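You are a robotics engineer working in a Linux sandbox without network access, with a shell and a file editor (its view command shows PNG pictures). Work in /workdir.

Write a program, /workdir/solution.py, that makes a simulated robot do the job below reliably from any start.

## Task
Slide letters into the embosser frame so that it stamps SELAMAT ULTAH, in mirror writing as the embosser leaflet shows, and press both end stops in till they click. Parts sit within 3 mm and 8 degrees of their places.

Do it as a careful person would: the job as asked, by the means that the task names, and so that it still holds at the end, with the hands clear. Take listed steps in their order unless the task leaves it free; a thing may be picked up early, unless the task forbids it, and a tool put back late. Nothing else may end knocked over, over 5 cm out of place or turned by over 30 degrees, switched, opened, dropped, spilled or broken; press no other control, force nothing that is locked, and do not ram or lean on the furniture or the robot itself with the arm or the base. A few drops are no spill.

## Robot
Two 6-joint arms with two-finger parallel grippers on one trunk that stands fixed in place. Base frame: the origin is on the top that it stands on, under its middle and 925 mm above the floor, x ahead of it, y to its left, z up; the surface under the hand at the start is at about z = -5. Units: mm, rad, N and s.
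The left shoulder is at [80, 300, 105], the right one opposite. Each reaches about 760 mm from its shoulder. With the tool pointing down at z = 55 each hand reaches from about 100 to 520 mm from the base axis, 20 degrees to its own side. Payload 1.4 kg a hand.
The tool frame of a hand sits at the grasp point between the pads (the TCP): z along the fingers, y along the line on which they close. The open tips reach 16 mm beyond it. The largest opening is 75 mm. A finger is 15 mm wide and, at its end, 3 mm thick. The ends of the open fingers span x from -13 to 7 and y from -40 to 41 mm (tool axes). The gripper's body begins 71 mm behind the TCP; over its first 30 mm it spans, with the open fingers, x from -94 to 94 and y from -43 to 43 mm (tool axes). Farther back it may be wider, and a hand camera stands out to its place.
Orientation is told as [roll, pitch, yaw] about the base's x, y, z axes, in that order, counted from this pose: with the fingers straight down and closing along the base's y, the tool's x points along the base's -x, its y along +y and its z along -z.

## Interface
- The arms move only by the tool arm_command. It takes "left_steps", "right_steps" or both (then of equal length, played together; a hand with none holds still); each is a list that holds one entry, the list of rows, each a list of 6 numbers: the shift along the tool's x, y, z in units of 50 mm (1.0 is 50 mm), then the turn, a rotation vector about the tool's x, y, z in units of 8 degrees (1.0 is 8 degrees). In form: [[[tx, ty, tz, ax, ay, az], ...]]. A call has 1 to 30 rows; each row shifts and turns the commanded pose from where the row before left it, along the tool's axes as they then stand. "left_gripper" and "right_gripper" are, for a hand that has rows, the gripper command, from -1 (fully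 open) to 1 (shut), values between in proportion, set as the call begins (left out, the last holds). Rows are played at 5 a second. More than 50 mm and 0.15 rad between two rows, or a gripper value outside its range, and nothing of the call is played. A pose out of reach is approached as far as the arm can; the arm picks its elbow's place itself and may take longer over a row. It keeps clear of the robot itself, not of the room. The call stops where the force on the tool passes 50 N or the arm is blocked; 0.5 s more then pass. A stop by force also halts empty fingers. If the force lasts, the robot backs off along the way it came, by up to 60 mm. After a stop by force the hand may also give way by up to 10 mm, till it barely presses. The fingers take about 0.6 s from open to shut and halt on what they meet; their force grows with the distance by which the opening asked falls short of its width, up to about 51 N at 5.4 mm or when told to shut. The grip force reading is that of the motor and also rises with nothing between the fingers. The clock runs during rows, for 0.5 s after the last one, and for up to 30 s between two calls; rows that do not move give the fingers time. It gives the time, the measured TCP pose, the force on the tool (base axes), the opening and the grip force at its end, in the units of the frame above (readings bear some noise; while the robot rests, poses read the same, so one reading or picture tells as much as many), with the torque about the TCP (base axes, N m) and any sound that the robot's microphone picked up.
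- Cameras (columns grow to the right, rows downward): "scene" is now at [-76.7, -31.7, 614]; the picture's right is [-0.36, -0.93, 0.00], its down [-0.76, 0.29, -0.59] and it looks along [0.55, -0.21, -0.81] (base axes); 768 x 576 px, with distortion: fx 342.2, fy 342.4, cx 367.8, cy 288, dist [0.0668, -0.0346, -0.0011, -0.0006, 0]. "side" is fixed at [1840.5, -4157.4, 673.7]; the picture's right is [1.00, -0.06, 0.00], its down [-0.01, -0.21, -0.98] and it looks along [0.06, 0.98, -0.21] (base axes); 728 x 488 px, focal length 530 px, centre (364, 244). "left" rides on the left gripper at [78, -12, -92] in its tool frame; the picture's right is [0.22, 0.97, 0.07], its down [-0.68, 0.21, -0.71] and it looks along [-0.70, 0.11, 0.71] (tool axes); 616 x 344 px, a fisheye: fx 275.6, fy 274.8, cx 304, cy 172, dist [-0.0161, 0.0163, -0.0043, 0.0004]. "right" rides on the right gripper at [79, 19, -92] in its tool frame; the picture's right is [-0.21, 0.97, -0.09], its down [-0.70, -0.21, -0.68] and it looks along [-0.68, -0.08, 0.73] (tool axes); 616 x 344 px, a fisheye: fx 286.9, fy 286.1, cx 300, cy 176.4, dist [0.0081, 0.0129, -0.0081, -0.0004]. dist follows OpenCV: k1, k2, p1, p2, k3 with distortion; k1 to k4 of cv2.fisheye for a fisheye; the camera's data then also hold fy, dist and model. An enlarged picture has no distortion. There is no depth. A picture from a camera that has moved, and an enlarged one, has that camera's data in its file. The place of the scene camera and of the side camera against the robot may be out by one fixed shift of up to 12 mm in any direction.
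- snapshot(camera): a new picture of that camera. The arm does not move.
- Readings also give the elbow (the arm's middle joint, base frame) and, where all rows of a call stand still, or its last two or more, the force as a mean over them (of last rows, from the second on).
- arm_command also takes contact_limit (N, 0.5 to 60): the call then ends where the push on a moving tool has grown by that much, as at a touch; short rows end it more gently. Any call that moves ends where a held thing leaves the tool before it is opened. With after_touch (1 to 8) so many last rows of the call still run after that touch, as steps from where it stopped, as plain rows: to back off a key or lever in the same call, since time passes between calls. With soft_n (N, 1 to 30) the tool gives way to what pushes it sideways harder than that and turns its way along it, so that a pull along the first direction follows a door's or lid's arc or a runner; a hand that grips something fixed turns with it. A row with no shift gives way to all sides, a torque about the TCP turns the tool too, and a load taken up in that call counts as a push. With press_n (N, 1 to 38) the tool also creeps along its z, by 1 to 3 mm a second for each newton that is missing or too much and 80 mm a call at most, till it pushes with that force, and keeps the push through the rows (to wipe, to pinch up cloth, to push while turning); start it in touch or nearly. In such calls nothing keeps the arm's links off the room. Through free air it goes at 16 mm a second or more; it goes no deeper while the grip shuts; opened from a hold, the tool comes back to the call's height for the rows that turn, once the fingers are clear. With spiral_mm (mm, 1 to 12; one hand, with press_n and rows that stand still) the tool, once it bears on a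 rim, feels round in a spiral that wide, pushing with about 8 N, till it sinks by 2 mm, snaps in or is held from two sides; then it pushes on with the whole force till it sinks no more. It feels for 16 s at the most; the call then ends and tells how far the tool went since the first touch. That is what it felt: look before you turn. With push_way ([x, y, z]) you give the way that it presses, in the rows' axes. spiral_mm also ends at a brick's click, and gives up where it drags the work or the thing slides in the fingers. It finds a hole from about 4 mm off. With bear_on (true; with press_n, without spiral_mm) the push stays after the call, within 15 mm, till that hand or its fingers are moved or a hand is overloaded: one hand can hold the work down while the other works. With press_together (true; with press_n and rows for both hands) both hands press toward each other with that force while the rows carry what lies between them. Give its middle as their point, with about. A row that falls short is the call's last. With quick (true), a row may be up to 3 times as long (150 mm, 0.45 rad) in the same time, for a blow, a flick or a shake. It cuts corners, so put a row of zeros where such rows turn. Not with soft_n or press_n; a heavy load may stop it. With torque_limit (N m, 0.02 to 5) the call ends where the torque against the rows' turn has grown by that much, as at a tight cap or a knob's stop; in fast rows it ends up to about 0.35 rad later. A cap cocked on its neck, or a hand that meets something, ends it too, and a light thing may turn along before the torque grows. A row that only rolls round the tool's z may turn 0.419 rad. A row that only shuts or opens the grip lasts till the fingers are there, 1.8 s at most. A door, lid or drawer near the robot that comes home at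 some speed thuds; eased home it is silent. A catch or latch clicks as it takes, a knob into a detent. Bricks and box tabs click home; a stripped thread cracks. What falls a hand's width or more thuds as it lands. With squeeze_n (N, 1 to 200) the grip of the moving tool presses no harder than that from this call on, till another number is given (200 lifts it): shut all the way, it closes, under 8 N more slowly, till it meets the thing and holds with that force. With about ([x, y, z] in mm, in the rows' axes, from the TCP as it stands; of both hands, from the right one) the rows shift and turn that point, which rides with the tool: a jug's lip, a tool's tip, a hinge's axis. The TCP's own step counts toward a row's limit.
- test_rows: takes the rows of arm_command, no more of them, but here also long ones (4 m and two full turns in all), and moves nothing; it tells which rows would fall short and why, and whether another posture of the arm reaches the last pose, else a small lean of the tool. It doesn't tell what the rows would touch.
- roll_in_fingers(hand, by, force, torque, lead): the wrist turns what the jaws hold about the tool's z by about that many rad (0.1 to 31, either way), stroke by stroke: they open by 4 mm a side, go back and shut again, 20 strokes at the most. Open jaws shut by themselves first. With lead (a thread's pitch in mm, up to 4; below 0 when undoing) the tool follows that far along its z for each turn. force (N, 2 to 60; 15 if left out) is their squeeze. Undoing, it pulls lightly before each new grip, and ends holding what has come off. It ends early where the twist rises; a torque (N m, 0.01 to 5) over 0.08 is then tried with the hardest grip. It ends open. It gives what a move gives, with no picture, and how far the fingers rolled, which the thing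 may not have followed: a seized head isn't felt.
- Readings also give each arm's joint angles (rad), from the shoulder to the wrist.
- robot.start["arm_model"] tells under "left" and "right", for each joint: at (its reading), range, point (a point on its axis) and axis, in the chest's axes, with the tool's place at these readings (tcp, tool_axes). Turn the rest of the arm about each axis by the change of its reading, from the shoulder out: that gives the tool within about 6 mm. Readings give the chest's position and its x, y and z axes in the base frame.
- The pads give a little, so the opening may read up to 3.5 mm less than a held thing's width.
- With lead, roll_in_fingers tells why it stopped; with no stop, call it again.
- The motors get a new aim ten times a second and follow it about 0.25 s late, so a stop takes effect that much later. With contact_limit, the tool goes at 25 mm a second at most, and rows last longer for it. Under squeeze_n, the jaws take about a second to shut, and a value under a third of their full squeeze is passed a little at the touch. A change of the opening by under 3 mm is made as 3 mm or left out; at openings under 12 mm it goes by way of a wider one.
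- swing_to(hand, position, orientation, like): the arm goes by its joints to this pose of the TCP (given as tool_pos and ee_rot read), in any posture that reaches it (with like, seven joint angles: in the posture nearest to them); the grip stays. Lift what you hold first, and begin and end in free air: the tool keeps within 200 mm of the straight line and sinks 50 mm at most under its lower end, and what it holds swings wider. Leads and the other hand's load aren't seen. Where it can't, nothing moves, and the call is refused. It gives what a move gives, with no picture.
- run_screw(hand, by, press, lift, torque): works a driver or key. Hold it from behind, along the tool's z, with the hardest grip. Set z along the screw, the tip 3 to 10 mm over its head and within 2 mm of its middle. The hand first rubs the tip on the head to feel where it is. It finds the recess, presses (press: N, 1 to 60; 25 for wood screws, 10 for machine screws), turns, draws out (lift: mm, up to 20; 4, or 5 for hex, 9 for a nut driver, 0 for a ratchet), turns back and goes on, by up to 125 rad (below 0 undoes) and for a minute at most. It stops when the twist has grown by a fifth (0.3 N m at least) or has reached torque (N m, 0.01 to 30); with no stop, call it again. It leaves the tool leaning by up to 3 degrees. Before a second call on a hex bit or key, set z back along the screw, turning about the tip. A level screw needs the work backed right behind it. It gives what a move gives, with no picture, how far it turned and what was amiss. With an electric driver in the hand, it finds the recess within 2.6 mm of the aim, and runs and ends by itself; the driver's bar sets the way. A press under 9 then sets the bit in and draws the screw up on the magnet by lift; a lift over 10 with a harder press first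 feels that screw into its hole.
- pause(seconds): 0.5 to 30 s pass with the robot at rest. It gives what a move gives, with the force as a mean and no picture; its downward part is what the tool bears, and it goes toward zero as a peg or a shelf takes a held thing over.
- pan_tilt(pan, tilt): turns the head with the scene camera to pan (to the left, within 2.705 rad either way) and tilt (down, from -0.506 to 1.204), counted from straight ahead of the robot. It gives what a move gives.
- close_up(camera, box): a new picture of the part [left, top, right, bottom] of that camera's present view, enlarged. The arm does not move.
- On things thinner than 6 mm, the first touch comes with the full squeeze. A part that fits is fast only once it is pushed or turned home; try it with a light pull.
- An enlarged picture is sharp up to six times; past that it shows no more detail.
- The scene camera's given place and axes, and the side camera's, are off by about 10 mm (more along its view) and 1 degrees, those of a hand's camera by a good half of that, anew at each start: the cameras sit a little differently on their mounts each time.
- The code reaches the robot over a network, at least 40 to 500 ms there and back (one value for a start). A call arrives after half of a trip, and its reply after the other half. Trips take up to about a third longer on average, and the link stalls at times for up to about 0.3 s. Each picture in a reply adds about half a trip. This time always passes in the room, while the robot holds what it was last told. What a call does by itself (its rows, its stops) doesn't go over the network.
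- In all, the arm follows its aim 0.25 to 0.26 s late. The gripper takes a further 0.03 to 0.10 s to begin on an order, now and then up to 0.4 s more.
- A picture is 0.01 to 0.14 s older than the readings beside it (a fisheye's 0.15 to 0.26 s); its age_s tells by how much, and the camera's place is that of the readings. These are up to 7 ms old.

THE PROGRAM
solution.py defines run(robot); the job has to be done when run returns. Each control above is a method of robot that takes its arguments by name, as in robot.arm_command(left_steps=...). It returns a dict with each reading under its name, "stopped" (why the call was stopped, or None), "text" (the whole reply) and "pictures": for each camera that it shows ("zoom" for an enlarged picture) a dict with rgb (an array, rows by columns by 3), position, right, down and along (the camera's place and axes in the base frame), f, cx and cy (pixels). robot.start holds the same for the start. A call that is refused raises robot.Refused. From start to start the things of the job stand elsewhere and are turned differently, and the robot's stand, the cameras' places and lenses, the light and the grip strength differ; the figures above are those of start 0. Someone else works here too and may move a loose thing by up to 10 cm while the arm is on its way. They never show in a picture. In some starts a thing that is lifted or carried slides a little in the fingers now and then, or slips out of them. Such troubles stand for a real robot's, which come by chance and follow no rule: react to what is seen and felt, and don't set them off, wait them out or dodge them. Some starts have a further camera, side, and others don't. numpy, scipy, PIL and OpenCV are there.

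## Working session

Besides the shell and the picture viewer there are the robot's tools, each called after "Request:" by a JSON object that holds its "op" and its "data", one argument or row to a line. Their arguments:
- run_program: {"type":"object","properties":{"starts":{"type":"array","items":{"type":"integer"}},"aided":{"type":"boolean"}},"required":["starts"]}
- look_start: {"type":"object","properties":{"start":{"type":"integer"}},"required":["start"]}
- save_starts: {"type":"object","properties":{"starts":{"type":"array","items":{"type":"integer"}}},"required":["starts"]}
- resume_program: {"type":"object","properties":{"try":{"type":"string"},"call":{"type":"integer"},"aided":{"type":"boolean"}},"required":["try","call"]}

Start 0 reads:
time: 0.0
left_tool_pos: [397.9, 294.7, 106.6]
left_ee_rot: [-0.009, 0.014, 0.002]
left_ft_force: [-0.5, -0.5, -0.1]
left_ft_torque: [0.03, -0.01, -0.01]
left_finger_gap: 74.9
left_grasp_force: 0.0
left_joint angles: [0.009, 0.442, 0.0, 1.358, 1.354, 1.562, 0.01]
left_elbow: [193.0, 298.8, 344.1]
right_tool_pos: [398.0, -294.1, 126.3]
right_ee_rot: [0.009, 0.003, -0.002]
right_ft_force: [0.5, -0.1, -0.2]
right_ft_torque: [0.04, -0.02, 0.02]
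right_finger_gap: 74.9
right_grasp_force: 0.1
right_joint angles: [0.01, 0.436, 0.0, 1.286, 1.422, 1.56, 0.012]
right_elbow: [191.0, -298.9, 344.1]
chest position: [0.1, 0.2, 104.8]
chest axes: [[1.0, 0.0, 0.0], [0.0, 1.0, 0.0], [0.0, 0.0, 1.0]]
head pan, tilt: [-0.363, 0.942]
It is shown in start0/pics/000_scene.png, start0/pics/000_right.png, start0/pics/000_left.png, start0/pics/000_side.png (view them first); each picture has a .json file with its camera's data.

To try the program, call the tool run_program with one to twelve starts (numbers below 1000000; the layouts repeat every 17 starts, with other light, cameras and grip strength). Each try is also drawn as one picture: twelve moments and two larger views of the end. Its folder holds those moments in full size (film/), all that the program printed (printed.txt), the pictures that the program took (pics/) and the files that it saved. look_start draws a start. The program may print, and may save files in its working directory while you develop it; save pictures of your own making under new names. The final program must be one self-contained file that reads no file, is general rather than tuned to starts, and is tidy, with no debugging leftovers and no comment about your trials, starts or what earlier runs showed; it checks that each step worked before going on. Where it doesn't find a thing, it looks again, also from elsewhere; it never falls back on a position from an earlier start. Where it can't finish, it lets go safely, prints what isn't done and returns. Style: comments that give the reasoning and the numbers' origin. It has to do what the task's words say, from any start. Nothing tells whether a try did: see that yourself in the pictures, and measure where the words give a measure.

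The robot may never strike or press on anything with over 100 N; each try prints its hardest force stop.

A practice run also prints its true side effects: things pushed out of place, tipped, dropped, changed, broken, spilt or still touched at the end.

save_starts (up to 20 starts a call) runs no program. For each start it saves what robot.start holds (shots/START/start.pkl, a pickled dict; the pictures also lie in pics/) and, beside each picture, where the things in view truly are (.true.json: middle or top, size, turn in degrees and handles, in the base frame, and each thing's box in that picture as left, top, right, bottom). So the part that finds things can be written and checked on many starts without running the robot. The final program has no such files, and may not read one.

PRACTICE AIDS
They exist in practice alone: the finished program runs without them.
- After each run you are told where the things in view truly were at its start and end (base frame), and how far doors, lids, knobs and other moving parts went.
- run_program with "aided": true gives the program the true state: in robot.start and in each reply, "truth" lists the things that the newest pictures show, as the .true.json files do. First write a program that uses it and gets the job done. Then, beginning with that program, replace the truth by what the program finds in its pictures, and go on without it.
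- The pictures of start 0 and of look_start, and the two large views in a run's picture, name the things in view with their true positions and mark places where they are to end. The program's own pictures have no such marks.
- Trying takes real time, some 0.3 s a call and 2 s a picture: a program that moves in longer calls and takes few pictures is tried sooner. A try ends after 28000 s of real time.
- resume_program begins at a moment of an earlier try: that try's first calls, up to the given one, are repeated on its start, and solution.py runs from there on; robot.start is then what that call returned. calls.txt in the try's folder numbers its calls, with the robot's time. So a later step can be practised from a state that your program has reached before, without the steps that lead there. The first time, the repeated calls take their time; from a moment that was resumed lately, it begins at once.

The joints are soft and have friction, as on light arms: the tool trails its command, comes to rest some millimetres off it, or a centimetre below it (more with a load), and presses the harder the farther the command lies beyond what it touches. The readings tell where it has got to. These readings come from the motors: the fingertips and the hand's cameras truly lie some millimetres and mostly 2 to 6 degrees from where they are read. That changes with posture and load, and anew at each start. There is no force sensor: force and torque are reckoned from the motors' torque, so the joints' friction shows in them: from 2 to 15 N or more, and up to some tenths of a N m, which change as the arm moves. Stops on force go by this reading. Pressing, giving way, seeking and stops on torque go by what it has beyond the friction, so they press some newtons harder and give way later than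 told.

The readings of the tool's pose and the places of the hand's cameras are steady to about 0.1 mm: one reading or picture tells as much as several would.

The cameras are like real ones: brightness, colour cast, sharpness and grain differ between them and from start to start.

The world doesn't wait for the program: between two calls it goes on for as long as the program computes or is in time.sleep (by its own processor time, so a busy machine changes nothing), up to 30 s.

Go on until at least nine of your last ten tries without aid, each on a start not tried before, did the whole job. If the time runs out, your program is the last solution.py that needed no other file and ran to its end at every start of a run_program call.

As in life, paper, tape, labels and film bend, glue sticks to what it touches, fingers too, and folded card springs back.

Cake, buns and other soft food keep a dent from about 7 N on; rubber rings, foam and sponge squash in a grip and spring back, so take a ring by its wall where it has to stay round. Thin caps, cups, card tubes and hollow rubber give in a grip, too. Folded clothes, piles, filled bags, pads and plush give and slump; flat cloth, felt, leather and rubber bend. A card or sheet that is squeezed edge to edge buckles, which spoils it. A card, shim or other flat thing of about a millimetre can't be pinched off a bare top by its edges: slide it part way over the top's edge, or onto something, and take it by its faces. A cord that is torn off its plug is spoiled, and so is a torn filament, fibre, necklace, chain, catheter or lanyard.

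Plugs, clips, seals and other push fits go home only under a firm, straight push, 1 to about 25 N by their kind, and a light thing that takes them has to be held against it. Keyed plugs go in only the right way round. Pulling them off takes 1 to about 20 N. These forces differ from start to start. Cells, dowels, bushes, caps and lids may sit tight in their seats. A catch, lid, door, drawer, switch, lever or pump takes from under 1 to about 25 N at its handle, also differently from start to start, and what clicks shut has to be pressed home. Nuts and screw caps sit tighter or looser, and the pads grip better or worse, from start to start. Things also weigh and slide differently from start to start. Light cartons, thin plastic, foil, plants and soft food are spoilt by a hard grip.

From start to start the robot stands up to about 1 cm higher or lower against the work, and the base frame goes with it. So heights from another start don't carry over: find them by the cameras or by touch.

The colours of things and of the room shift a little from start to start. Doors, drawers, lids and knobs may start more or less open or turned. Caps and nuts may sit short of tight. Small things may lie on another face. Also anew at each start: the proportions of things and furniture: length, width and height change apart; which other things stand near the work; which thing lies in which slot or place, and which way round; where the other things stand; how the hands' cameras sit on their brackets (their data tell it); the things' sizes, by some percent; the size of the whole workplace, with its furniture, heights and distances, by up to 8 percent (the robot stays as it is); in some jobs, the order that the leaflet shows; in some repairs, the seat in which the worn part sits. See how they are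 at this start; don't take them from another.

```bash
cd /workdir; ls -laR . | head -50; cat start0/pics/*.json; nproc; free -g; python3 -c "import cv2,numpy,scipy,PIL;print(cv2.__version__,numpy.__version__,scipy.__version__,PIL.__version__)"; pip list 2>/dev/null
```

```text
.:
total 16
drwxr-xr-x  4 agent agent 4096 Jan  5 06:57 .
drwxr-xr-x 22 root  root  4096 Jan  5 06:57 ..
drwxr-xr-x  2 agent agent 4096 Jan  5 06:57 pics
drwxr-xr-x  3 agent agent 4096 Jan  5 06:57 start0

./pics:
total 8
drwxr-xr-x 2 agent agent 4096 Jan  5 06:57 .
drwxr-xr-x 4 agent agent 4096 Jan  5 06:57 ..

./start0:
total 12
drwxr-xr-x 3 agent agent 4096 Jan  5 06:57 .
drwxr-xr-x 4 agent agent 4096 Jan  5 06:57 ..
drwxr-xr-x 2 agent agent 4096 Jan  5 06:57 pics

./start0/pics:
total 1848
drwxr-xr-x 2 agent agent   4096 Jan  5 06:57 .
drwxr-xr-x 3 agent agent   4096 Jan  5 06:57 ..
-rw-r--r-- 1 agent agent    273 Jan  1  1970 000_left.json
-rw-r--r-- 1 agent agent 321255 Jan  1  1970 000_left.png
-rw-r--r-- 1 agent agent    273 Jan  1  1970 000_right.json
-rw-r--r-- 1 agent agent 325182 Jan  1  1970 000_right.png
-rw-r--r-- 1 agent agent    276 Jan  1  1970 000_scene.json
-rw-r--r-- 1 agent agent 644766 Jan  1  1970 000_scene.png
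-rw-r--r-- 1 agent agent    198 Jan  1  1970 000_side.json
-rw-r--r-- 1 agent agent 568735 Jan  1  1970 000_side.png
{"position": [321.5, 284.1, 199.7], "right": [-0.2266, 0.9711, -0.0747], "down": [0.6876, 0.2138, 0.6939], "along": [0.6899, 0.1059, -0.7162], "f": 275.6, "cx": 304.0, "cy": 172.0, "fy": 274.8, "dist": [-0.0161, 0.0163, -0.0043, 0.0004], "model": "fisheye", "age_s": 0.195}{"position": [318.6, -274.5, 218.4], "right": [0.2165, 0.972, 0.0916], "down": [0.7063, -0.2206, 0.6726], "along": [0.6741, -0.0809, -0.7343], "f": 286.9, "cx": 300.0, "cy": 176.4, "fy": 286.1, "dist": [0.0081, 0.0129, -0.0081, -0.0004], "model": "fisheye", "age_s": 0.215}{"position": [-76.7, -31.7, 614.0], "right": [-0.3559, -0.9345, 0.0], "down": [-0.7556, 0.2878, -0.5884], "along": [0.5498, -0.2094, -0.8086], "f": 342.2, "cx": 367.8, "cy": 288.0, "fy": 342.4, "dist": [0.0668, -0.0346, -0.0011, -0.0006, 0], "model": "radial", "age_s": 0.045}{"position": [1840.5, -4157.4, 673.7], "right": [0.9984, -0.0571, 0.0], "down": [-0.0119, -0.2078, -0.9781], "along": [0.0559, 0.9765, -0.2081], "f": 530.5, "cx": 364.0, "cy": 244.0, "age_s": 0.049}2
               total        used        free      shared  buff/cache   available
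Mem:               3           0           3           0           0           3
Swap:              0           0           0
4.12.0 2.3.5 1.16.1 12.3.0
```

View /workdir/start0/pics/000_scene.png

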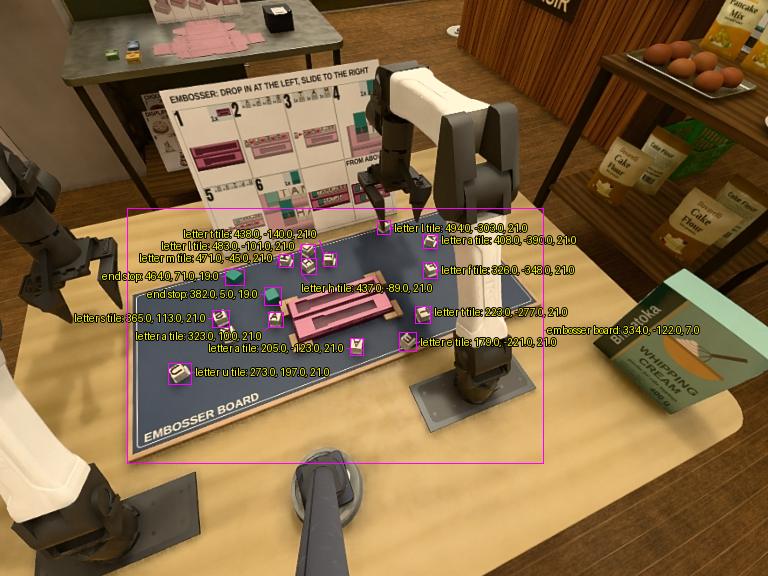

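View /workdir/start0/pics/000_right.png

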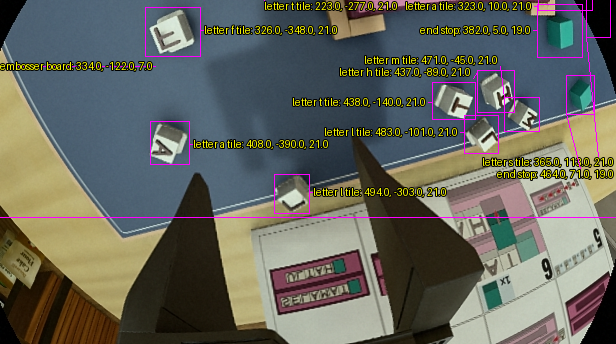

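View /workdir/start0/pics/000_left.png

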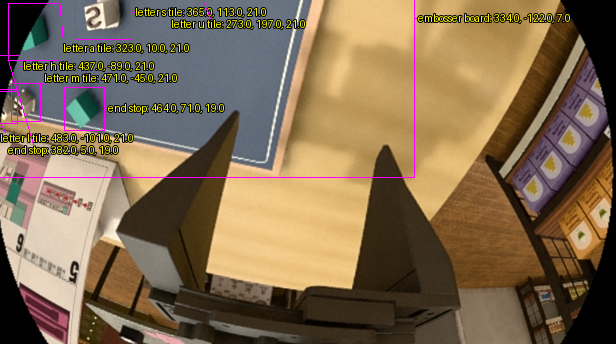

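View /workdir/start0/pics/000_side.png

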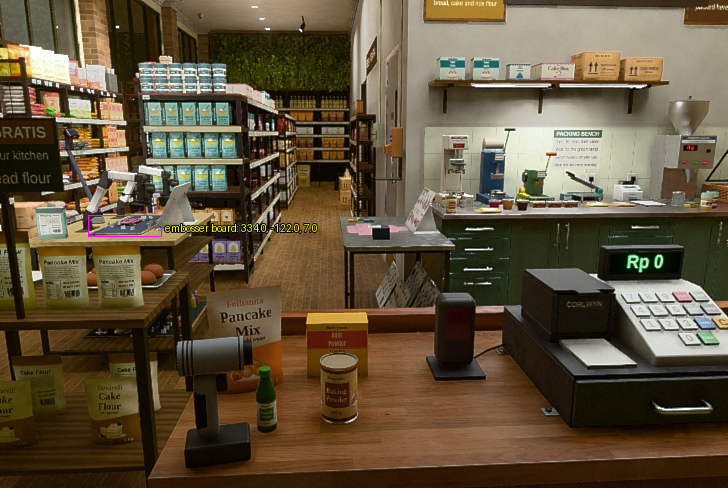

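Request:
{"op": "save_starts", "data": {
  "starts": [0,1,2,3,4,5,6,7,8,9,10,11,12,13,14,15,16]
}}

```text
shots/0: start.pkl, pics/000_scene.true.json, pics/000_right.true.json, pics/000_left.true.json, pics/000_side.true.json
shots/1: start.pkl, pics/000_scene.true.json, pics/000_right.true.json, pics/000_left.true.json, pics/000_side.true.json
shots/2: start.pkl, pics/000_scene.true.json, pics/000_right.true.json, pics/000_left.true.json, pics/000_side.true.json
shots/3: start.pkl, pics/000_scene.true.json, pics/000_right.true.json, pics/000_left.true.json, pics/000_side.true.json
shots/4: start.pkl, pics/000_scene.true.json, pics/000_right.true.json, pics/000_left.true.json, pics/000_side.true.json
shots/5: start.pkl, pics/000_scene.true.json, pics/000_right.true.json, pics/000_left.true.json, pics/000_side.true.json
shots/6: start.pkl, pics/000_scene.true.json, pics/000_right.true.json, pics/000_left.true.json, pics/000_side.true.json
shots/7: start.pkl, pics/000_scene.true.json, pics/000_right.true.json, pics/000_left.true.json, pics/000_side.true.json
shots/8: start.pkl, pics/000_scene.true.json, pics/000_right.true.json, pics/000_left.true.json, pics/000_side.true.json
shots/9: start.pkl, pics/000_scene.true.json, pics/000_right.true.json, pics/000_left.true.json, pics/000_side.true.json
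shots/10: start.pkl, pics/000_scene.true.json, pics/000_right.true.json, pics/000_left.true.json, pics/000_side.true.json
shots/11: start.pkl, pics/000_scene.true.json, pics/000_right.true.json, pics/000_left.true.json, pics/000_side.true.json
shots/12: start.pkl, pics/000_scene.true.json, pics/000_right.true.json, pics/000_left.true.json, pics/000_side.true.json
shots/13: start.pkl, pics/000_scene.true.json, pics/000_right.true.json, pics/000_left.true.json, pics/000_side.true.json
shots/14: start.pkl, pics/000_scene.true.json, pics/000_right.true.json, pics/000_left.true.json, pics/000_side.true.json
shots/15: start.pkl, pics/000_scene.true.json, pics/000_right.true.json, pics/000_left.true.json, pics/000_side.true.json
shots/16: start.pkl, pics/000_scene.true.json, pics/000_right.true.json, pics/000_left.true.json, pics/000_side.true.json
```

```bash
cd /workdir; ls shots shots/0 shots/0/pics; cat shots/0/pics/*scene*.true.json; python3 -c "
import pickle
d=pickle.load(open('shots/0/start.pkl','rb'))
for k,v in d.items():
    if k!='pictures': print(k,':',v)
for k,v in d['pictures'].items(): print(k,{a:b for a,b in v.items() if a!='rgb'})
"
```

```text
shots:
0
1
10
11
12
13
14
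15
16
2
3
4
5
6
7
8
9

shots/0:
pics
start.pkl

shots/0/pics:
000_left.json
000_left.png
000_left.true.json
000_right.json
000_right.png
000_right.true.json
000_scene.json
000_scene.png
000_scene.true.json
000_side.json
000_side.png
000_side.true.json
{"time_s": 0.0, "things": [{"name": "letter s tile", "centre": [365.0, 113.0, 21.0], "size": [22.0, 28.0, 24.0], "yaw": 98.0, "tilt": 0, "foot_top_z": [9.0, 33.0], "box": [212, 310, 229, 327]}, {"name": "letter e tile", "centre": [179.0, -221.0, 21.0], "size": [22.0, 28.0, 24.0], "yaw": -156.0, "tilt": 0, "foot_top_z": [9.0, 33.0], "box": [399, 332, 416, 351]}, {"name": "letter l tile", "centre": [494.0, -303.0, 21.0], "size": [22.0, 28.0, 24.0], "yaw": 20.0, "tilt": 0, "foot_top_z": [9.0, 33.0], "box": [377, 220, 390, 234]}, {"name": "letter a tile", "centre": [323.0, 10.0, 21.0], "size": [22.0, 28.0, 24.0], "yaw": -114.0, "tilt": 0, "foot_top_z": [9.0, 33.0], "box": [268, 312, 283, 327]}, {"name": "letter m tile", "centre": [471.0, -45.0, 21.0], "size": [22.0, 28.0, 24.0], "yaw": -31.0, "tilt": 0, "foot_top_z": [9.0, 33.0], "box": [279, 254, 293, 267]}, {"name": "letter a tile", "centre": [205.0, -123.0, 21.0], "size": [22.0, 28.0, 24.0], "yaw": 63.0, "tilt": 0, "foot_top_z": [9.0, 33.0], "box": [350, 338, 363, 355]}, {"name": "letter t tile", "centre": [223.0, -277.0, 21.0], "size": [22.0, 28.0, 24.0], "yaw": 178.0, "tilt": 0, "foot_top_z": [9.0, 33.0], "box": [415, 306, 430, 323]}, {"name": "letter u tile", "centre": [273.0, 197.0, 21.0], "size": [22.0, 28.0, 24.0], "yaw": -159.0, "tilt": 0, "foot_top_z": [9.0, 33.0], "box": [168, 363, 191, 384]}, {"name": "letter a tile", "centre": [408.0, -390.0, 21.0], "size": [22.0, 28.0, 24.0], "yaw": -45.0, "tilt": 0, "foot_top_z": [9.0, 33.0], "box": [423, 234, 437, 248]}, {"name":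 "letter l tile", "centre": [483.0, -101.0, 21.0], "size": [22.0, 28.0, 24.0], "yaw": -147.0, "tilt": 0, "foot_top_z": [9.0, 33.0], "box": [301, 244, 315, 258]}, {"name": "letter t tile", "centre": [438.0, -140.0, 21.0], "size": [22.0, 28.0, 24.0], "yaw": 156.0, "tilt": 0, "foot_top_z": [9.0, 33.0], "box": [323, 253, 336, 266]}, {"name": "letter h tile", "centre": [437.0, -89.0, 21.0], "size": [22.0, 28.0, 24.0], "yaw": 112.0, "tilt": 0, "foot_top_z": [9.0, 33.0], "box": [301, 258, 316, 274]}, {"name": "end stop", "centre": [464.0, 71.0, 19.0], "size": [24.0, 28.0, 20.0], "yaw": 126.0, "tilt": 0, "foot_top_z": [9.0, 29.0], "box": [225, 269, 244, 285]}, {"name": "end stop", "centre": [382.0, 5.0, 19.0], "size": [24.0, 28.0, 20.0], "yaw": 100.0, "tilt": 0, "foot_top_z": [9.0, 29.0], "box": [264, 287, 281, 305]}, {"name": "letter f tile", "centre": [326.0, -348.0, 21.0], "size": [22.0, 28.0, 24.0], "yaw": -89.0, "tilt": 0, "foot_top_z": [9.0, 33.0], "box": [423, 262, 437, 278]}, {"name": "embosser board", "centre": [334.0, -122.0, 7.0], "size": [817.0, 355.0, 23.0], "yaw": -89.0, "tilt": 0, "foot_top_z": [-5.0, 18.0], "box": [127, 208, 543, 463]}]}stopped : None
text : time: 0.0
left_tool_pos: [397.9, 294.7, 106.6]
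left_ee_rot: [-0.009, 0.014, 0.002]
left_ft_force: [-0.5, -0.5, -0.1]
left_ft_torque: [0.03, -0.01, -0.01]
left_finger_gap: 74.9
left_grasp_force: 0.0
left_joint angles: [0.009, 0.442, 0.0, 1.358, 1.354, 1.562, 0.01]
left_elbow: [193.0, 298.8, 344.1]
right_tool_pos: [398.0, -294.1, 126.3]
right_ee_rot: [0.009, 0.003, -0.002]
right_ft_force: [0.5, -0.1, -0.2]
right_ft_torque: [0.04, -0.02, 0.02]
right_finger_gap: 74.9
right_grasp_force: 0.1
right_joint angles: [0.01, 0.436, 0.0, 1.286, 1.422, 1.56, 0.012]
right_elbow: [191.0, -298.9, 344.1]
chest position: [0.1, 0.2, 104.8]
chest axes: [[1.0, 0.0, 0.0], [0.0, 1.0, 0.0], [0.0, 0.0, 1.0]]
head pan, tilt: [-0.363, 0.942]
time : 0.0
left_tool_pos : [397.9, 294.7, 106.6]
left_ee_rot : [-0.009, 0.014, 0.002]
left_ft_force : [-0.5, -0.5, -0.1]
left_ft_torque : [0.03, -0.01, -0.01]
left_finger_gap : 74.9
left_grasp_force : 0.0
left_joint angles : [0.009, 0.442, 0.0, 1.358, 1.354, 1.562, 0.01]
left_elbow : [193.0, 298.8, 344.1]
right_tool_pos : [398.0, -294.1, 126.3]
right_ee_rot : [0.009, 0.003, -0.002]
right_ft_force : [0.5, -0.1, -0.2]
right_ft_torque : [0.04, -0.02, 0.02]
right_finger_gap : 74.9
right_grasp_force : 0.1
right_joint angles : [0.01, 0.436, 0.0, 1.286, 1.422, 1.56, 0.012]
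right_elbow : [191.0, -298.9, 344.1]
chest position : [0.1, 0.2, 104.8]
chest axes : [[1.0, 0.0, 0.0], [0.0, 1.0, 0.0], [0.0, 0.0, 1.0]]
head pan, tilt : [-0.363, 0.942]
arm_model : {'left': {'at': [0.00925, 0.44192, 0.0, 1.35856, 1.35472, 1.56224, 0.01065], 'range': [[-2.58309, 3.01942], [-1.53589, 2.05949], [0.0, 0.0], [0.03491, 3.05433], [-1.53589, 1.53589], [0.03491, 3.10669], [-2.05949, 2.05949]], 'point': [[60.0, 300.0, -40.9], [80.0, 299.8, 0.0], [80.0, 299.8, 0.0], [192.9, 298.8, 238.7], [445.1, 296.4, 241.4], [483.6, 296.1, 166.8], [443.6, 296.2, 132.1]], 'axis': [[0.0, 0.0, -1.0], [0.0092, 1.0, 0.0], [0.0, 0.0, 0.0], [0.0092, 1.0, 0.0], [0.0092, 1.0, 0.0], [0.9999, -0.0092, -0.0135], [0.0136, 0.0084, 0.9999]], 'slides': [False, False, False, False, False, False, False], 'tcp': [397.8, 295.0, 1.7], 'tool_axes': [[-0.9999, -0.0015, 0.0136], [-0.0016, 1.0, -0.0084], [-0.0136, -0.0084, -0.9999]]}, 'right': {'at': [0.01065, 0.43598, 0.0, 1.28648, 1.42192, 1.5612, 0.01204], 'range': [[-2.58309, 3.01942], [-1.53589, 2.05949], [0.0, 0.0], [0.03491, 3.05433], [-1.53589, 1.53589], [0.03491, 3.10669], [-2.05949, 2.05949]], 'point': [[60.0, -300.0, -40.9], [80.0, -299.8, 0.0], [80.0, -299.8, 0.0], [191.5, -298.6, 239.3], [442.7, -295.9, 261.6], [482.0, -295.5, 187.5], [442.4, -295.6, 152.3]], 'axis': [[0.0, 0.0, 1.0], [-0.0106, 0.9999, 0.0], [0.0, 0.0, 0.0], [-0.0106, 0.9999, 0.0], [-0.0106, 0.9999, 0.0], [-0.9999, -0.0106, 0.0028], [-0.0029, 0.0096, -1.0]], 'slides': [False, False, False, False, False, False, False], 'tcp': [398.1, -294.3, 21.4], 'tool_axes': [[-1.0, 0.0015, 0.0029], [0.0016, 1.0, 0.0096], [-0.0029, 0.0096, -1.0]]}}
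scene {'position': array([-76.7, -31.7, 614. ]), 'right': array([-0.3559, -0.9345,  0.    ]), 'down': array([-0.7556,  0.2878, -0.5884]), 'along': array([ 0.5498, -0.2094, -0.8086]), 'f': 342.2, 'cx': 367.8, 'cy': 288.0, 'fy': 342.4, 'dist': array([ 0.0668, -0.0346, -0.0011, -0.0006,  0.    ]), 'model': 'radial', 'age_s': 0.045}
right {'position': array([ 318.6, -274.5,  218.4]), 'right': array([0.2165, 0.972 , 0.0916]), 'down': array([ 0.7063, -0.2206,  0.6726]), 'along': array([ 0.6741, -0.0809, -0.7343]), 'f': 286.9, 'cx': 300.0, 'cy': 176.4, 'fy': 286.1, 'dist': array([ 0.0081,  0.0129, -0.0081, -0.0004]), 'model': 'fisheye', 'age_s': 0.215}
left {'position': array([321.5, 284.1, 199.7]), 'right': array([-0.2266,  0.9711, -0.0747]), 'down': array([0.6876, 0.2138, 0.6939]), 'along': array([ 0.6899,  0.1059, -0.7162]), 'f': 275.6, 'cx': 304.0, 'cy': 172.0, 'fy': 274.8, 'dist': array([-0.0161,  0.0163, -0.0043,  0.0004]), 'model': 'fisheye', 'age_s': 0.195}
side {'position': array([ 1840.5, -4157.4,   673.7]), 'right': array([ 0.9984, -0.0571,  0.    ]), 'down': array([-0.0119, -0.2078, -0.9781]), 'along': array([ 0.0559,  0.9765, -0.2081]), 'f': 530.5, 'cx': 364.0, 'cy': 244.0, 'age_s': 0.049}
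```

```bash
cd /workdir; mkdir -p dev view; python3 -c "
import pickle,json,cv2,numpy as np
ims=[]
for s in range(17):
    d=pickle.load(open(f'shots/{s}/start.pkl','rb'))
    t=json.load(open(f'shots/{s}/pics/000_scene.true.json'))['things']
    b=[x for x in t if 'board' in x['name']]
    L=[x for x in t if 'tile' in x['name']]
    E=[x for x in t if 'stop' in x['name']]
    print(s,b[0]['centre'],b[0]['size'],b[0]['yaw'],b[0]['foot_top_z'],''.join(x['name'][7] for x in L),L[0]['size'],L[0]['foot_top_z'],E[0]['size'],len(E),set(x['tilt'] for x in t),[x['name'] for x in t if x not in b+L+E], d['head pan, tilt'], d['pictures']['scene']['position'], d['pictures']['scene']['f'],d['pictures']['scene']['rgb'].shape, list(d['pictures']))
    im=d['pictures']['scene']['rgb'][:,:,::-1].copy()
    cv2.putText(im,str(s),(20,40),0,1.2,(0,255,255),2)
    ims.append(cv2.resize(im,(768,576)))
ims.append(ims[0]*0)
for k in range(3):
    cv2.imwrite(f'view/starts{k}.png',np.vstack([np.hstack(ims[6*k+3*r:6*k+3*r+3]) for r in range(2)]))
"
```

```text
0 [334.0, -122.0, 7.0] [817.0, 355.0, 23.0] -89.0 [-5.0, 18.0] selamatualthf [22.0, 28.0, 24.0] [9.0, 33.0] [24.0, 28.0, 20.0] 2 {0} [] [-0.363, 0.942] [-76.7 -31.7 614. ] 342.2 (576, 768, 3) ['scene', 'right', 'left', 'side']Traceback (most recent call last):
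  File "<string>", line 10, in <module>
    print(s,b[0]['centre'],b[0]['size'],b[0]['yaw'],b[0]['foot_top_z'],''.join(x['name'][7] for x in L),L[0]['size'],L[0]['foot_top_z'],E[0]['size'],len(E),set(x['tilt'] for x in t),[x['name'] for x in t if x not in b+L+E], d['head pan, tilt'], d['pictures']['scene']['position'], d['pictures']['scene']['f'],d['pictures']['scene']['rgb'].shape, list(d['pictures']))
                                                                                                                                                                                                                                ~^^^^^^^^^^^^^^^^^^
KeyError: 'head pan, tilt'
```

View /workdir/view/starts0.png

```text
The path /workdir/view/starts0.png does not exist. Please provide a valid path.
```

View /workdir/view/starts1.png

```text
The path /workdir/view/starts1.png does not exist. Please provide a valid path.
```

View /workdir/view/starts2.png

```text
The path /workdir/view/starts2.png does not exist. Please provide a valid path.
```

```bash
cd /workdir; python3 -c "
import pickle,json,cv2,numpy as np
ims=[]
for s in range(17):
    d=pickle.load(open(f'shots/{s}/start.pkl','rb'))
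    t=json.load(open(f'shots/{s}/pics/000_scene.true.json'))['things']
    b=[x for x in t if 'board' in x['name']]
    L=[x for x in t if 'tile' in x['name']]
    E=[x for x in t if 'stop' in x['name']]
    print(s,b[0]['centre'],b[0]['size'],b[0]['yaw'],b[0]['foot_top_z'],''.join(x['name'][7] for x in L),L[0]['size'],L[0]['foot_top_z'],E[0]['size'],len(E),set(x['tilt'] for x in t),[x['name'] for x in t if x not in b+L+E], d.get('head pan, tilt'), d['pictures']['scene']['position'], d['pictures']['scene']['f'],d['pictures']['scene']['rgb'].shape, list(d['pictures']))
    im=d['pictures']['scene']['rgb'][:,:,::-1].copy()
    cv2.putText(im,str(s),(20,40),0,1.2,(0,255,255),2)
    ims.append(cv2.resize(im,(768,576)))
    if s in(1,2): print(d['text'])
ims.append(ims[0]*0)
for k in range(3):
    cv2.imwrite(f'view/starts{k}.png',np.vstack([np.hstack(ims[6*k+3*r:6*k+3*r+3]) for r in range(2)]))
"
```

```text
0 [334.0, -122.0, 7.0] [817.0, 355.0, 23.0] -89.0 [-5.0, 18.0] selamatualthf [22.0, 28.0, 24.0] [9.0, 33.0] [24.0, 28.0, 20.0] 2 {0} [] [-0.363, 0.942] [-76.7 -31.7 614. ] 342.2 (576, 768, 3) ['scene', 'right', 'left', 'side']
1 [315.0, 87.0, 3.0] [676.0, 294.0, 19.0] -96.0 [-7.0, 12.0] samatualhkf [18.0, 23.0, 20.0] [5.0, 24.0] [20.0, 23.0, 16.0] 2 {0} ['embosser frame', 'embosser leaflet'] None [ -339.6 -2890.3   647.3] 333.6 (576, 768, 3) ['scene', 'right', 'left', 'side']
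time: 0.0
left_tool_pos: [397.0, 294.7, 113.3]
left_ee_rot: [-0.009, 0.018, 0.002]
left_ft_force: [0.1, 0.0, 0.8]
left_ft_torque: [-0.03, 0.01, 0.0]
left_finger_gap: 75.0
left_grasp_force: 0.0
left_joint angles: [0.009, 0.442, 0.0, 1.333, 1.382, 1.562, 0.01]
left_elbow: [193.1, 299.0, 344.0]
right_tool_pos: [397.1, -295.2, 118.8]
right_ee_rot: [0.01, 0.031, 0.014]
right_ft_force: [0.4, -0.4, -0.7]
right_ft_torque: [0.03, 0.0, 0.01]
right_finger_gap: 75.0
right_grasp_force: 0.1
right_joint angles: [0.01, 0.459, 0.0, 1.29, 1.424, 1.56, -0.003]
right_elbow: [197.1, -298.9, 342.0]
chest position: [-0.0, -0.0, 105.1]
chest axes: [[1.0, 0.0, 0.0], [0.0, 1.0, 0.0], [0.0, 0.0, 1.0]]Traceback (most recent call last):
  File "<string>", line 10, in <module>
    print(s,b[0]['centre'],b[0]['size'],b[0]['yaw'],b[0]['foot_top_z'],''.join(x['name'][7] for x in L),L[0]['size'],L[0]['foot_top_z'],E[0]['size'],len(E),set(x['tilt'] for x in t),[x['name'] for x in t if x not in b+L+E], d.get('head pan, tilt'), d['pictures']['scene']['position'], d['pictures']['scene']['f'],d['pictures']['scene']['rgb'].shape, list(d['pictures']))
            ~^^^
IndexError: list index out of range
```

View /workdir/view/starts0.png

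```text
The path /workdir/view/starts0.png does not exist. Please provide a valid path.
```

View /workdir/view/starts1.png

```text
The path /workdir/view/starts1.png does not exist. Please provide a valid path.
```

View /workdir/view/starts2.png

```text
The path /workdir/view/starts2.png does not exist. Please provide a valid path.
```

```bash
cd /workdir; cat > dev/ov.py <<'E'
import pickle,json,cv2,numpy as np,glob
ims=[]
for s in range(17):
    d=pickle.load(open(f'shots/{s}/start.pkl','rb'))
    t={}
    for f in glob.glob(f'shots/{s}/pics/*.true.json'):
        for x in json.load(open(f))['things']:
            t[(x['name'],tuple(x.get('centre',x.get('top',[]))))]=x
    t=list(t.values())
    b=[x for x in t if 'board' in x['name']]
    L=[x for x in t if 'tile' in x['name']]
    E=[x for x in t if 'stop' in x['name']]
    print(s,''.join(x['name'][7] for x in L),L and (L[0]['size'],L[0]['foot_top_z']),E and E[0]['size'],len(E),set(x['tilt'] for x in t), d.get('head pan, tilt'), d['pictures']['scene']['position'], d['pictures']['scene']['f'],d['pictures']['scene']['rgb'].shape, list(d['pictures']), d['pictures'].get('side',{}).get('position'))
    for x in t:
        if x not in L+E: print('     ',{k:v for k,v in x.items() if k!='box'})
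    im=d['pictures']['scene']['rgb'][:,:,::-1].copy()
    cv2.putText(im,str(s),(20,40),0,1.2,(0,255,255),2)
    ims.append(cv2.resize(im,(768,576)))
ims.append(ims[0]*0)
for k in range(3):
    cv2.imwrite(f'view/starts{k}.png',np.vstack([np.hstack(ims[6*k+3*r:6*k+3*r+3]) for r in range(2)]))
E
python3 dev/ov.py
```

```text
0 selamatualthf ([22.0, 28.0, 24.0], [9.0, 33.0]) [24.0, 28.0, 20.0] 2 {0} [-0.363, 0.942] [-76.7 -31.7 614. ] 342.2 (576, 768, 3) ['scene', 'right', 'left', 'side'] [ 1840.5 -4157.4   673.7]
      {'name': 'embosser board', 'centre': [334.0, -122.0, 7.0], 'size': [817.0, 355.0, 23.0], 'yaw': -89.0, 'tilt': 0, 'foot_top_z': [-5.0, 18.0]}
1 samatualhkf ([18.0, 23.0, 20.0], [5.0, 24.0]) [20.0, 23.0, 16.0] 2 {0} None [ -339.6 -2890.3   647.3] 333.6 (576, 768, 3) ['scene', 'right', 'left', 'side'] [-623.5 2363.3 1023.8]
      {'name': 'embosser board', 'centre': [315.0, 87.0, 3.0], 'size': [676.0, 294.0, 19.0], 'yaw': -96.0, 'tilt': 0, 'foot_top_z': [-7.0, 12.0]}
      {'name': 'embosser frame', 'centre': [288.0, 90.0, 13.0], 'size': [171.0, 82.0, 18.0], 'yaw': -96.0, 'tilt': 0, 'foot_top_z': [5.0, 22.0]}
      {'name': 'embosser leaflet', 'centre': [585.0, 59.0, 129.0], 'size': [401.0, 184.0, 272.0], 'yaw': -97.0, 'tilt': 0, 'foot_top_z': [-7.0, 265.0]}
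2 selamatualthfk ([19.0, 25.0, 20.0], [7.0, 27.0]) [21.0, 25.0, 17.0] 2 {0, 103} [-0.159, 0.873] [-66.9 -15.  620.3] 282.4 (576, 768, 3) ['scene', 'right', 'left', 'side'] [ 173.9  337.5 1343.1]
3 selamatualthf ([20.0, 26.0, 22.0], [3.0, 25.0]) [23.0, 26.0, 18.0] 2 {0, 90} None [-348.1 1174.3 1089.4] 718.9 (576, 768, 3) ['scene', 'right', 'left', 'side'] [-151.    85.3 1456.7]
      {'name': 'rice vinegar bottle', 'centre': [360.0, 432.0, 111.0], 'size': [80.0, 76.0, 242.0], 'yaw': 76.0, 'tilt': 0, 'foot_top_z': [-10.0, 232.0]}
4 selamatualthk ([20.0, 26.0, 20.0], [10.0, 29.0]) [23.0, 26.0, 16.0] 2 {0} [0.106, 1.061] [-81.5   8.4 604. ] 298.5 (576, 768, 3) ['scene', 'right', 'left', 'side'] [ -114.2 -3345.5   846.4]
      {'name': 'embosser board', 'centre': [338.0, 107.0, 8.0], 'size': [766.0, 333.0, 19.0], 'yaw': -97.0, 'tilt': 0, 'foot_top_z': [-2.0, 17.0]}
5 selamatualthfk ([19.0, 24.0, 20.0], [6.0, 26.0]) [21.0, 24.0, 17.0] 2 {0} [0.058, 0.827] [-62.5   5.6 624.8] 283.1 (576, 768, 3) ['scene', 'right', 'left', 'side'] [1178.7  842.   610. ]
6 selamatualthf ([20.0, 26.0, 22.0], [6.0, 28.0]) [23.0, 26.0, 19.0] 2 {0} None [-620.6  555.6  599.8] 785.1 (576, 768, 3) ['scene', 'right', 'left', 'side'] [  124.4 -4432.5   660.1]
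      {'name': 'embosser frame', 'centre': [335.0, -115.0, 16.0], 'size': [194.0, 93.0, 20.0], 'yaw': -91.0, 'tilt': 0, 'foot_top_z': [6.0, 26.0]}
7 selamatualthfk ([19.0, 24.0, 20.0], [2.0, 22.0]) [21.0, 24.0, 17.0] 2 {0} None [ 99.7 501.3 797.6] 408.7 (576, 768, 3) ['scene', 'right', 'left', 'side'] [  108.2 -3359.5   902.7]
8 selamatualthfk ([21.0, 27.0, 19.0], [8.0, 27.0]) [24.0, 27.0, 16.0] 2 {0} None [-613.2  376.2  853.9] 640.8 (576, 768, 3) ['scene', 'right', 'left', 'side'] [ -205.7 -3178.7   777.2]
9 selamatualthf ([19.0, 25.0, 18.0], [6.0, 24.0]) [21.0, 25.0, 15.0] 2 {0} None [-253.4  433.7 1453.3] 448.5 (576, 768, 3) ['scene', 'right', 'left', 'side'] [ -461.7 -2629.7  1289.9]
      {'name': 'embosser board', 'centre': [358.0, -163.0, 4.0], 'size': [724.0, 314.0, 18.0], 'yaw': -96.0, 'tilt': 0, 'foot_top_z': [-5.0, 13.0]}
10 selamatualthfk ([20.0, 25.0, 22.0], [4.0, 27.0]) [22.0, 25.0, 19.0] 2 {0, 90} [-0.215, 0.829] [-64.7 -20.7 624.6] 345.9 (576, 768, 3) ['scene', 'right', 'left', 'side'] [ 899.9 1246.2 1352.3]
11 selamatualthfk ([18.0, 23.0, 18.0], [1.0, 19.0]) [20.0, 23.0, 15.0] 2 {0} None [-111.7  983.3  550.8] 785.1 (576, 768, 3) ['scene', 'right', 'left', 'side'] [ 925.5  878.2 1034. ]
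12 selamatualthf ([17.0, 22.0, 18.0], [1.0, 19.0]) [19.0, 22.0, 15.0] 2 {0} None [-430.4  578.2  827.1] 640.5 (576, 768, 3) ['scene', 'right', 'left', 'side'] [1827.2  759.4 1486.1]
      {'name': 'embosser leaflet', 'centre': [573.0, -171.0, 108.0], 'size': [387.0, 178.0, 233.0], 'yaw': -91.0, 'tilt': 0, 'foot_top_z': [-9.0, 224.0]}
13 selamatualthkf ([18.0, 24.0, 17.0], [8.0, 25.0]) [21.0, 24.0, 14.0] 2 {0} [0.314, 0.881] [-70.8  29.  619.6] 379.4 (576, 768, 3) ['scene', 'right', 'left', 'side'] [1722.1  489.2 1516.9]
14 selamatualthkf ([20.0, 26.0, 22.0], [9.0, 31.0]) [23.0, 26.0, 19.0] 2 {0} [-0.033, 0.969] [-73.2  -2.8 611.6] 349.3 (576, 768, 3) ['scene', 'right', 'left', 'side'] [  284.4 -3496.    777.7]
15 selamatualthf ([18.0, 24.0, 19.0], [5.0, 25.0]) [21.0, 24.0, 16.0] 2 {0} None [-459.4  585.5  868.9] 684.2 (576, 768, 3) ['scene', 'right', 'left', 'side'] [-188.1  407.  1578.1]
      {'name': 'embosser board', 'centre': [343.0, -126.0, 3.0], 'size': [702.0, 305.0, 19.0], 'yaw': -97.0, 'tilt': 0, 'foot_top_z': [-6.0, 13.0]}
16 selamatualthfk ([19.0, 25.0, 17.0], [10.0, 27.0]) [21.0, 25.0, 14.0] 2 {0} None [  320.5 -3516.5   642.1] 421.1 (576, 768, 3) ['scene', 'right', 'left', 'side'] [-291.4  632.2 1019.6]
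```

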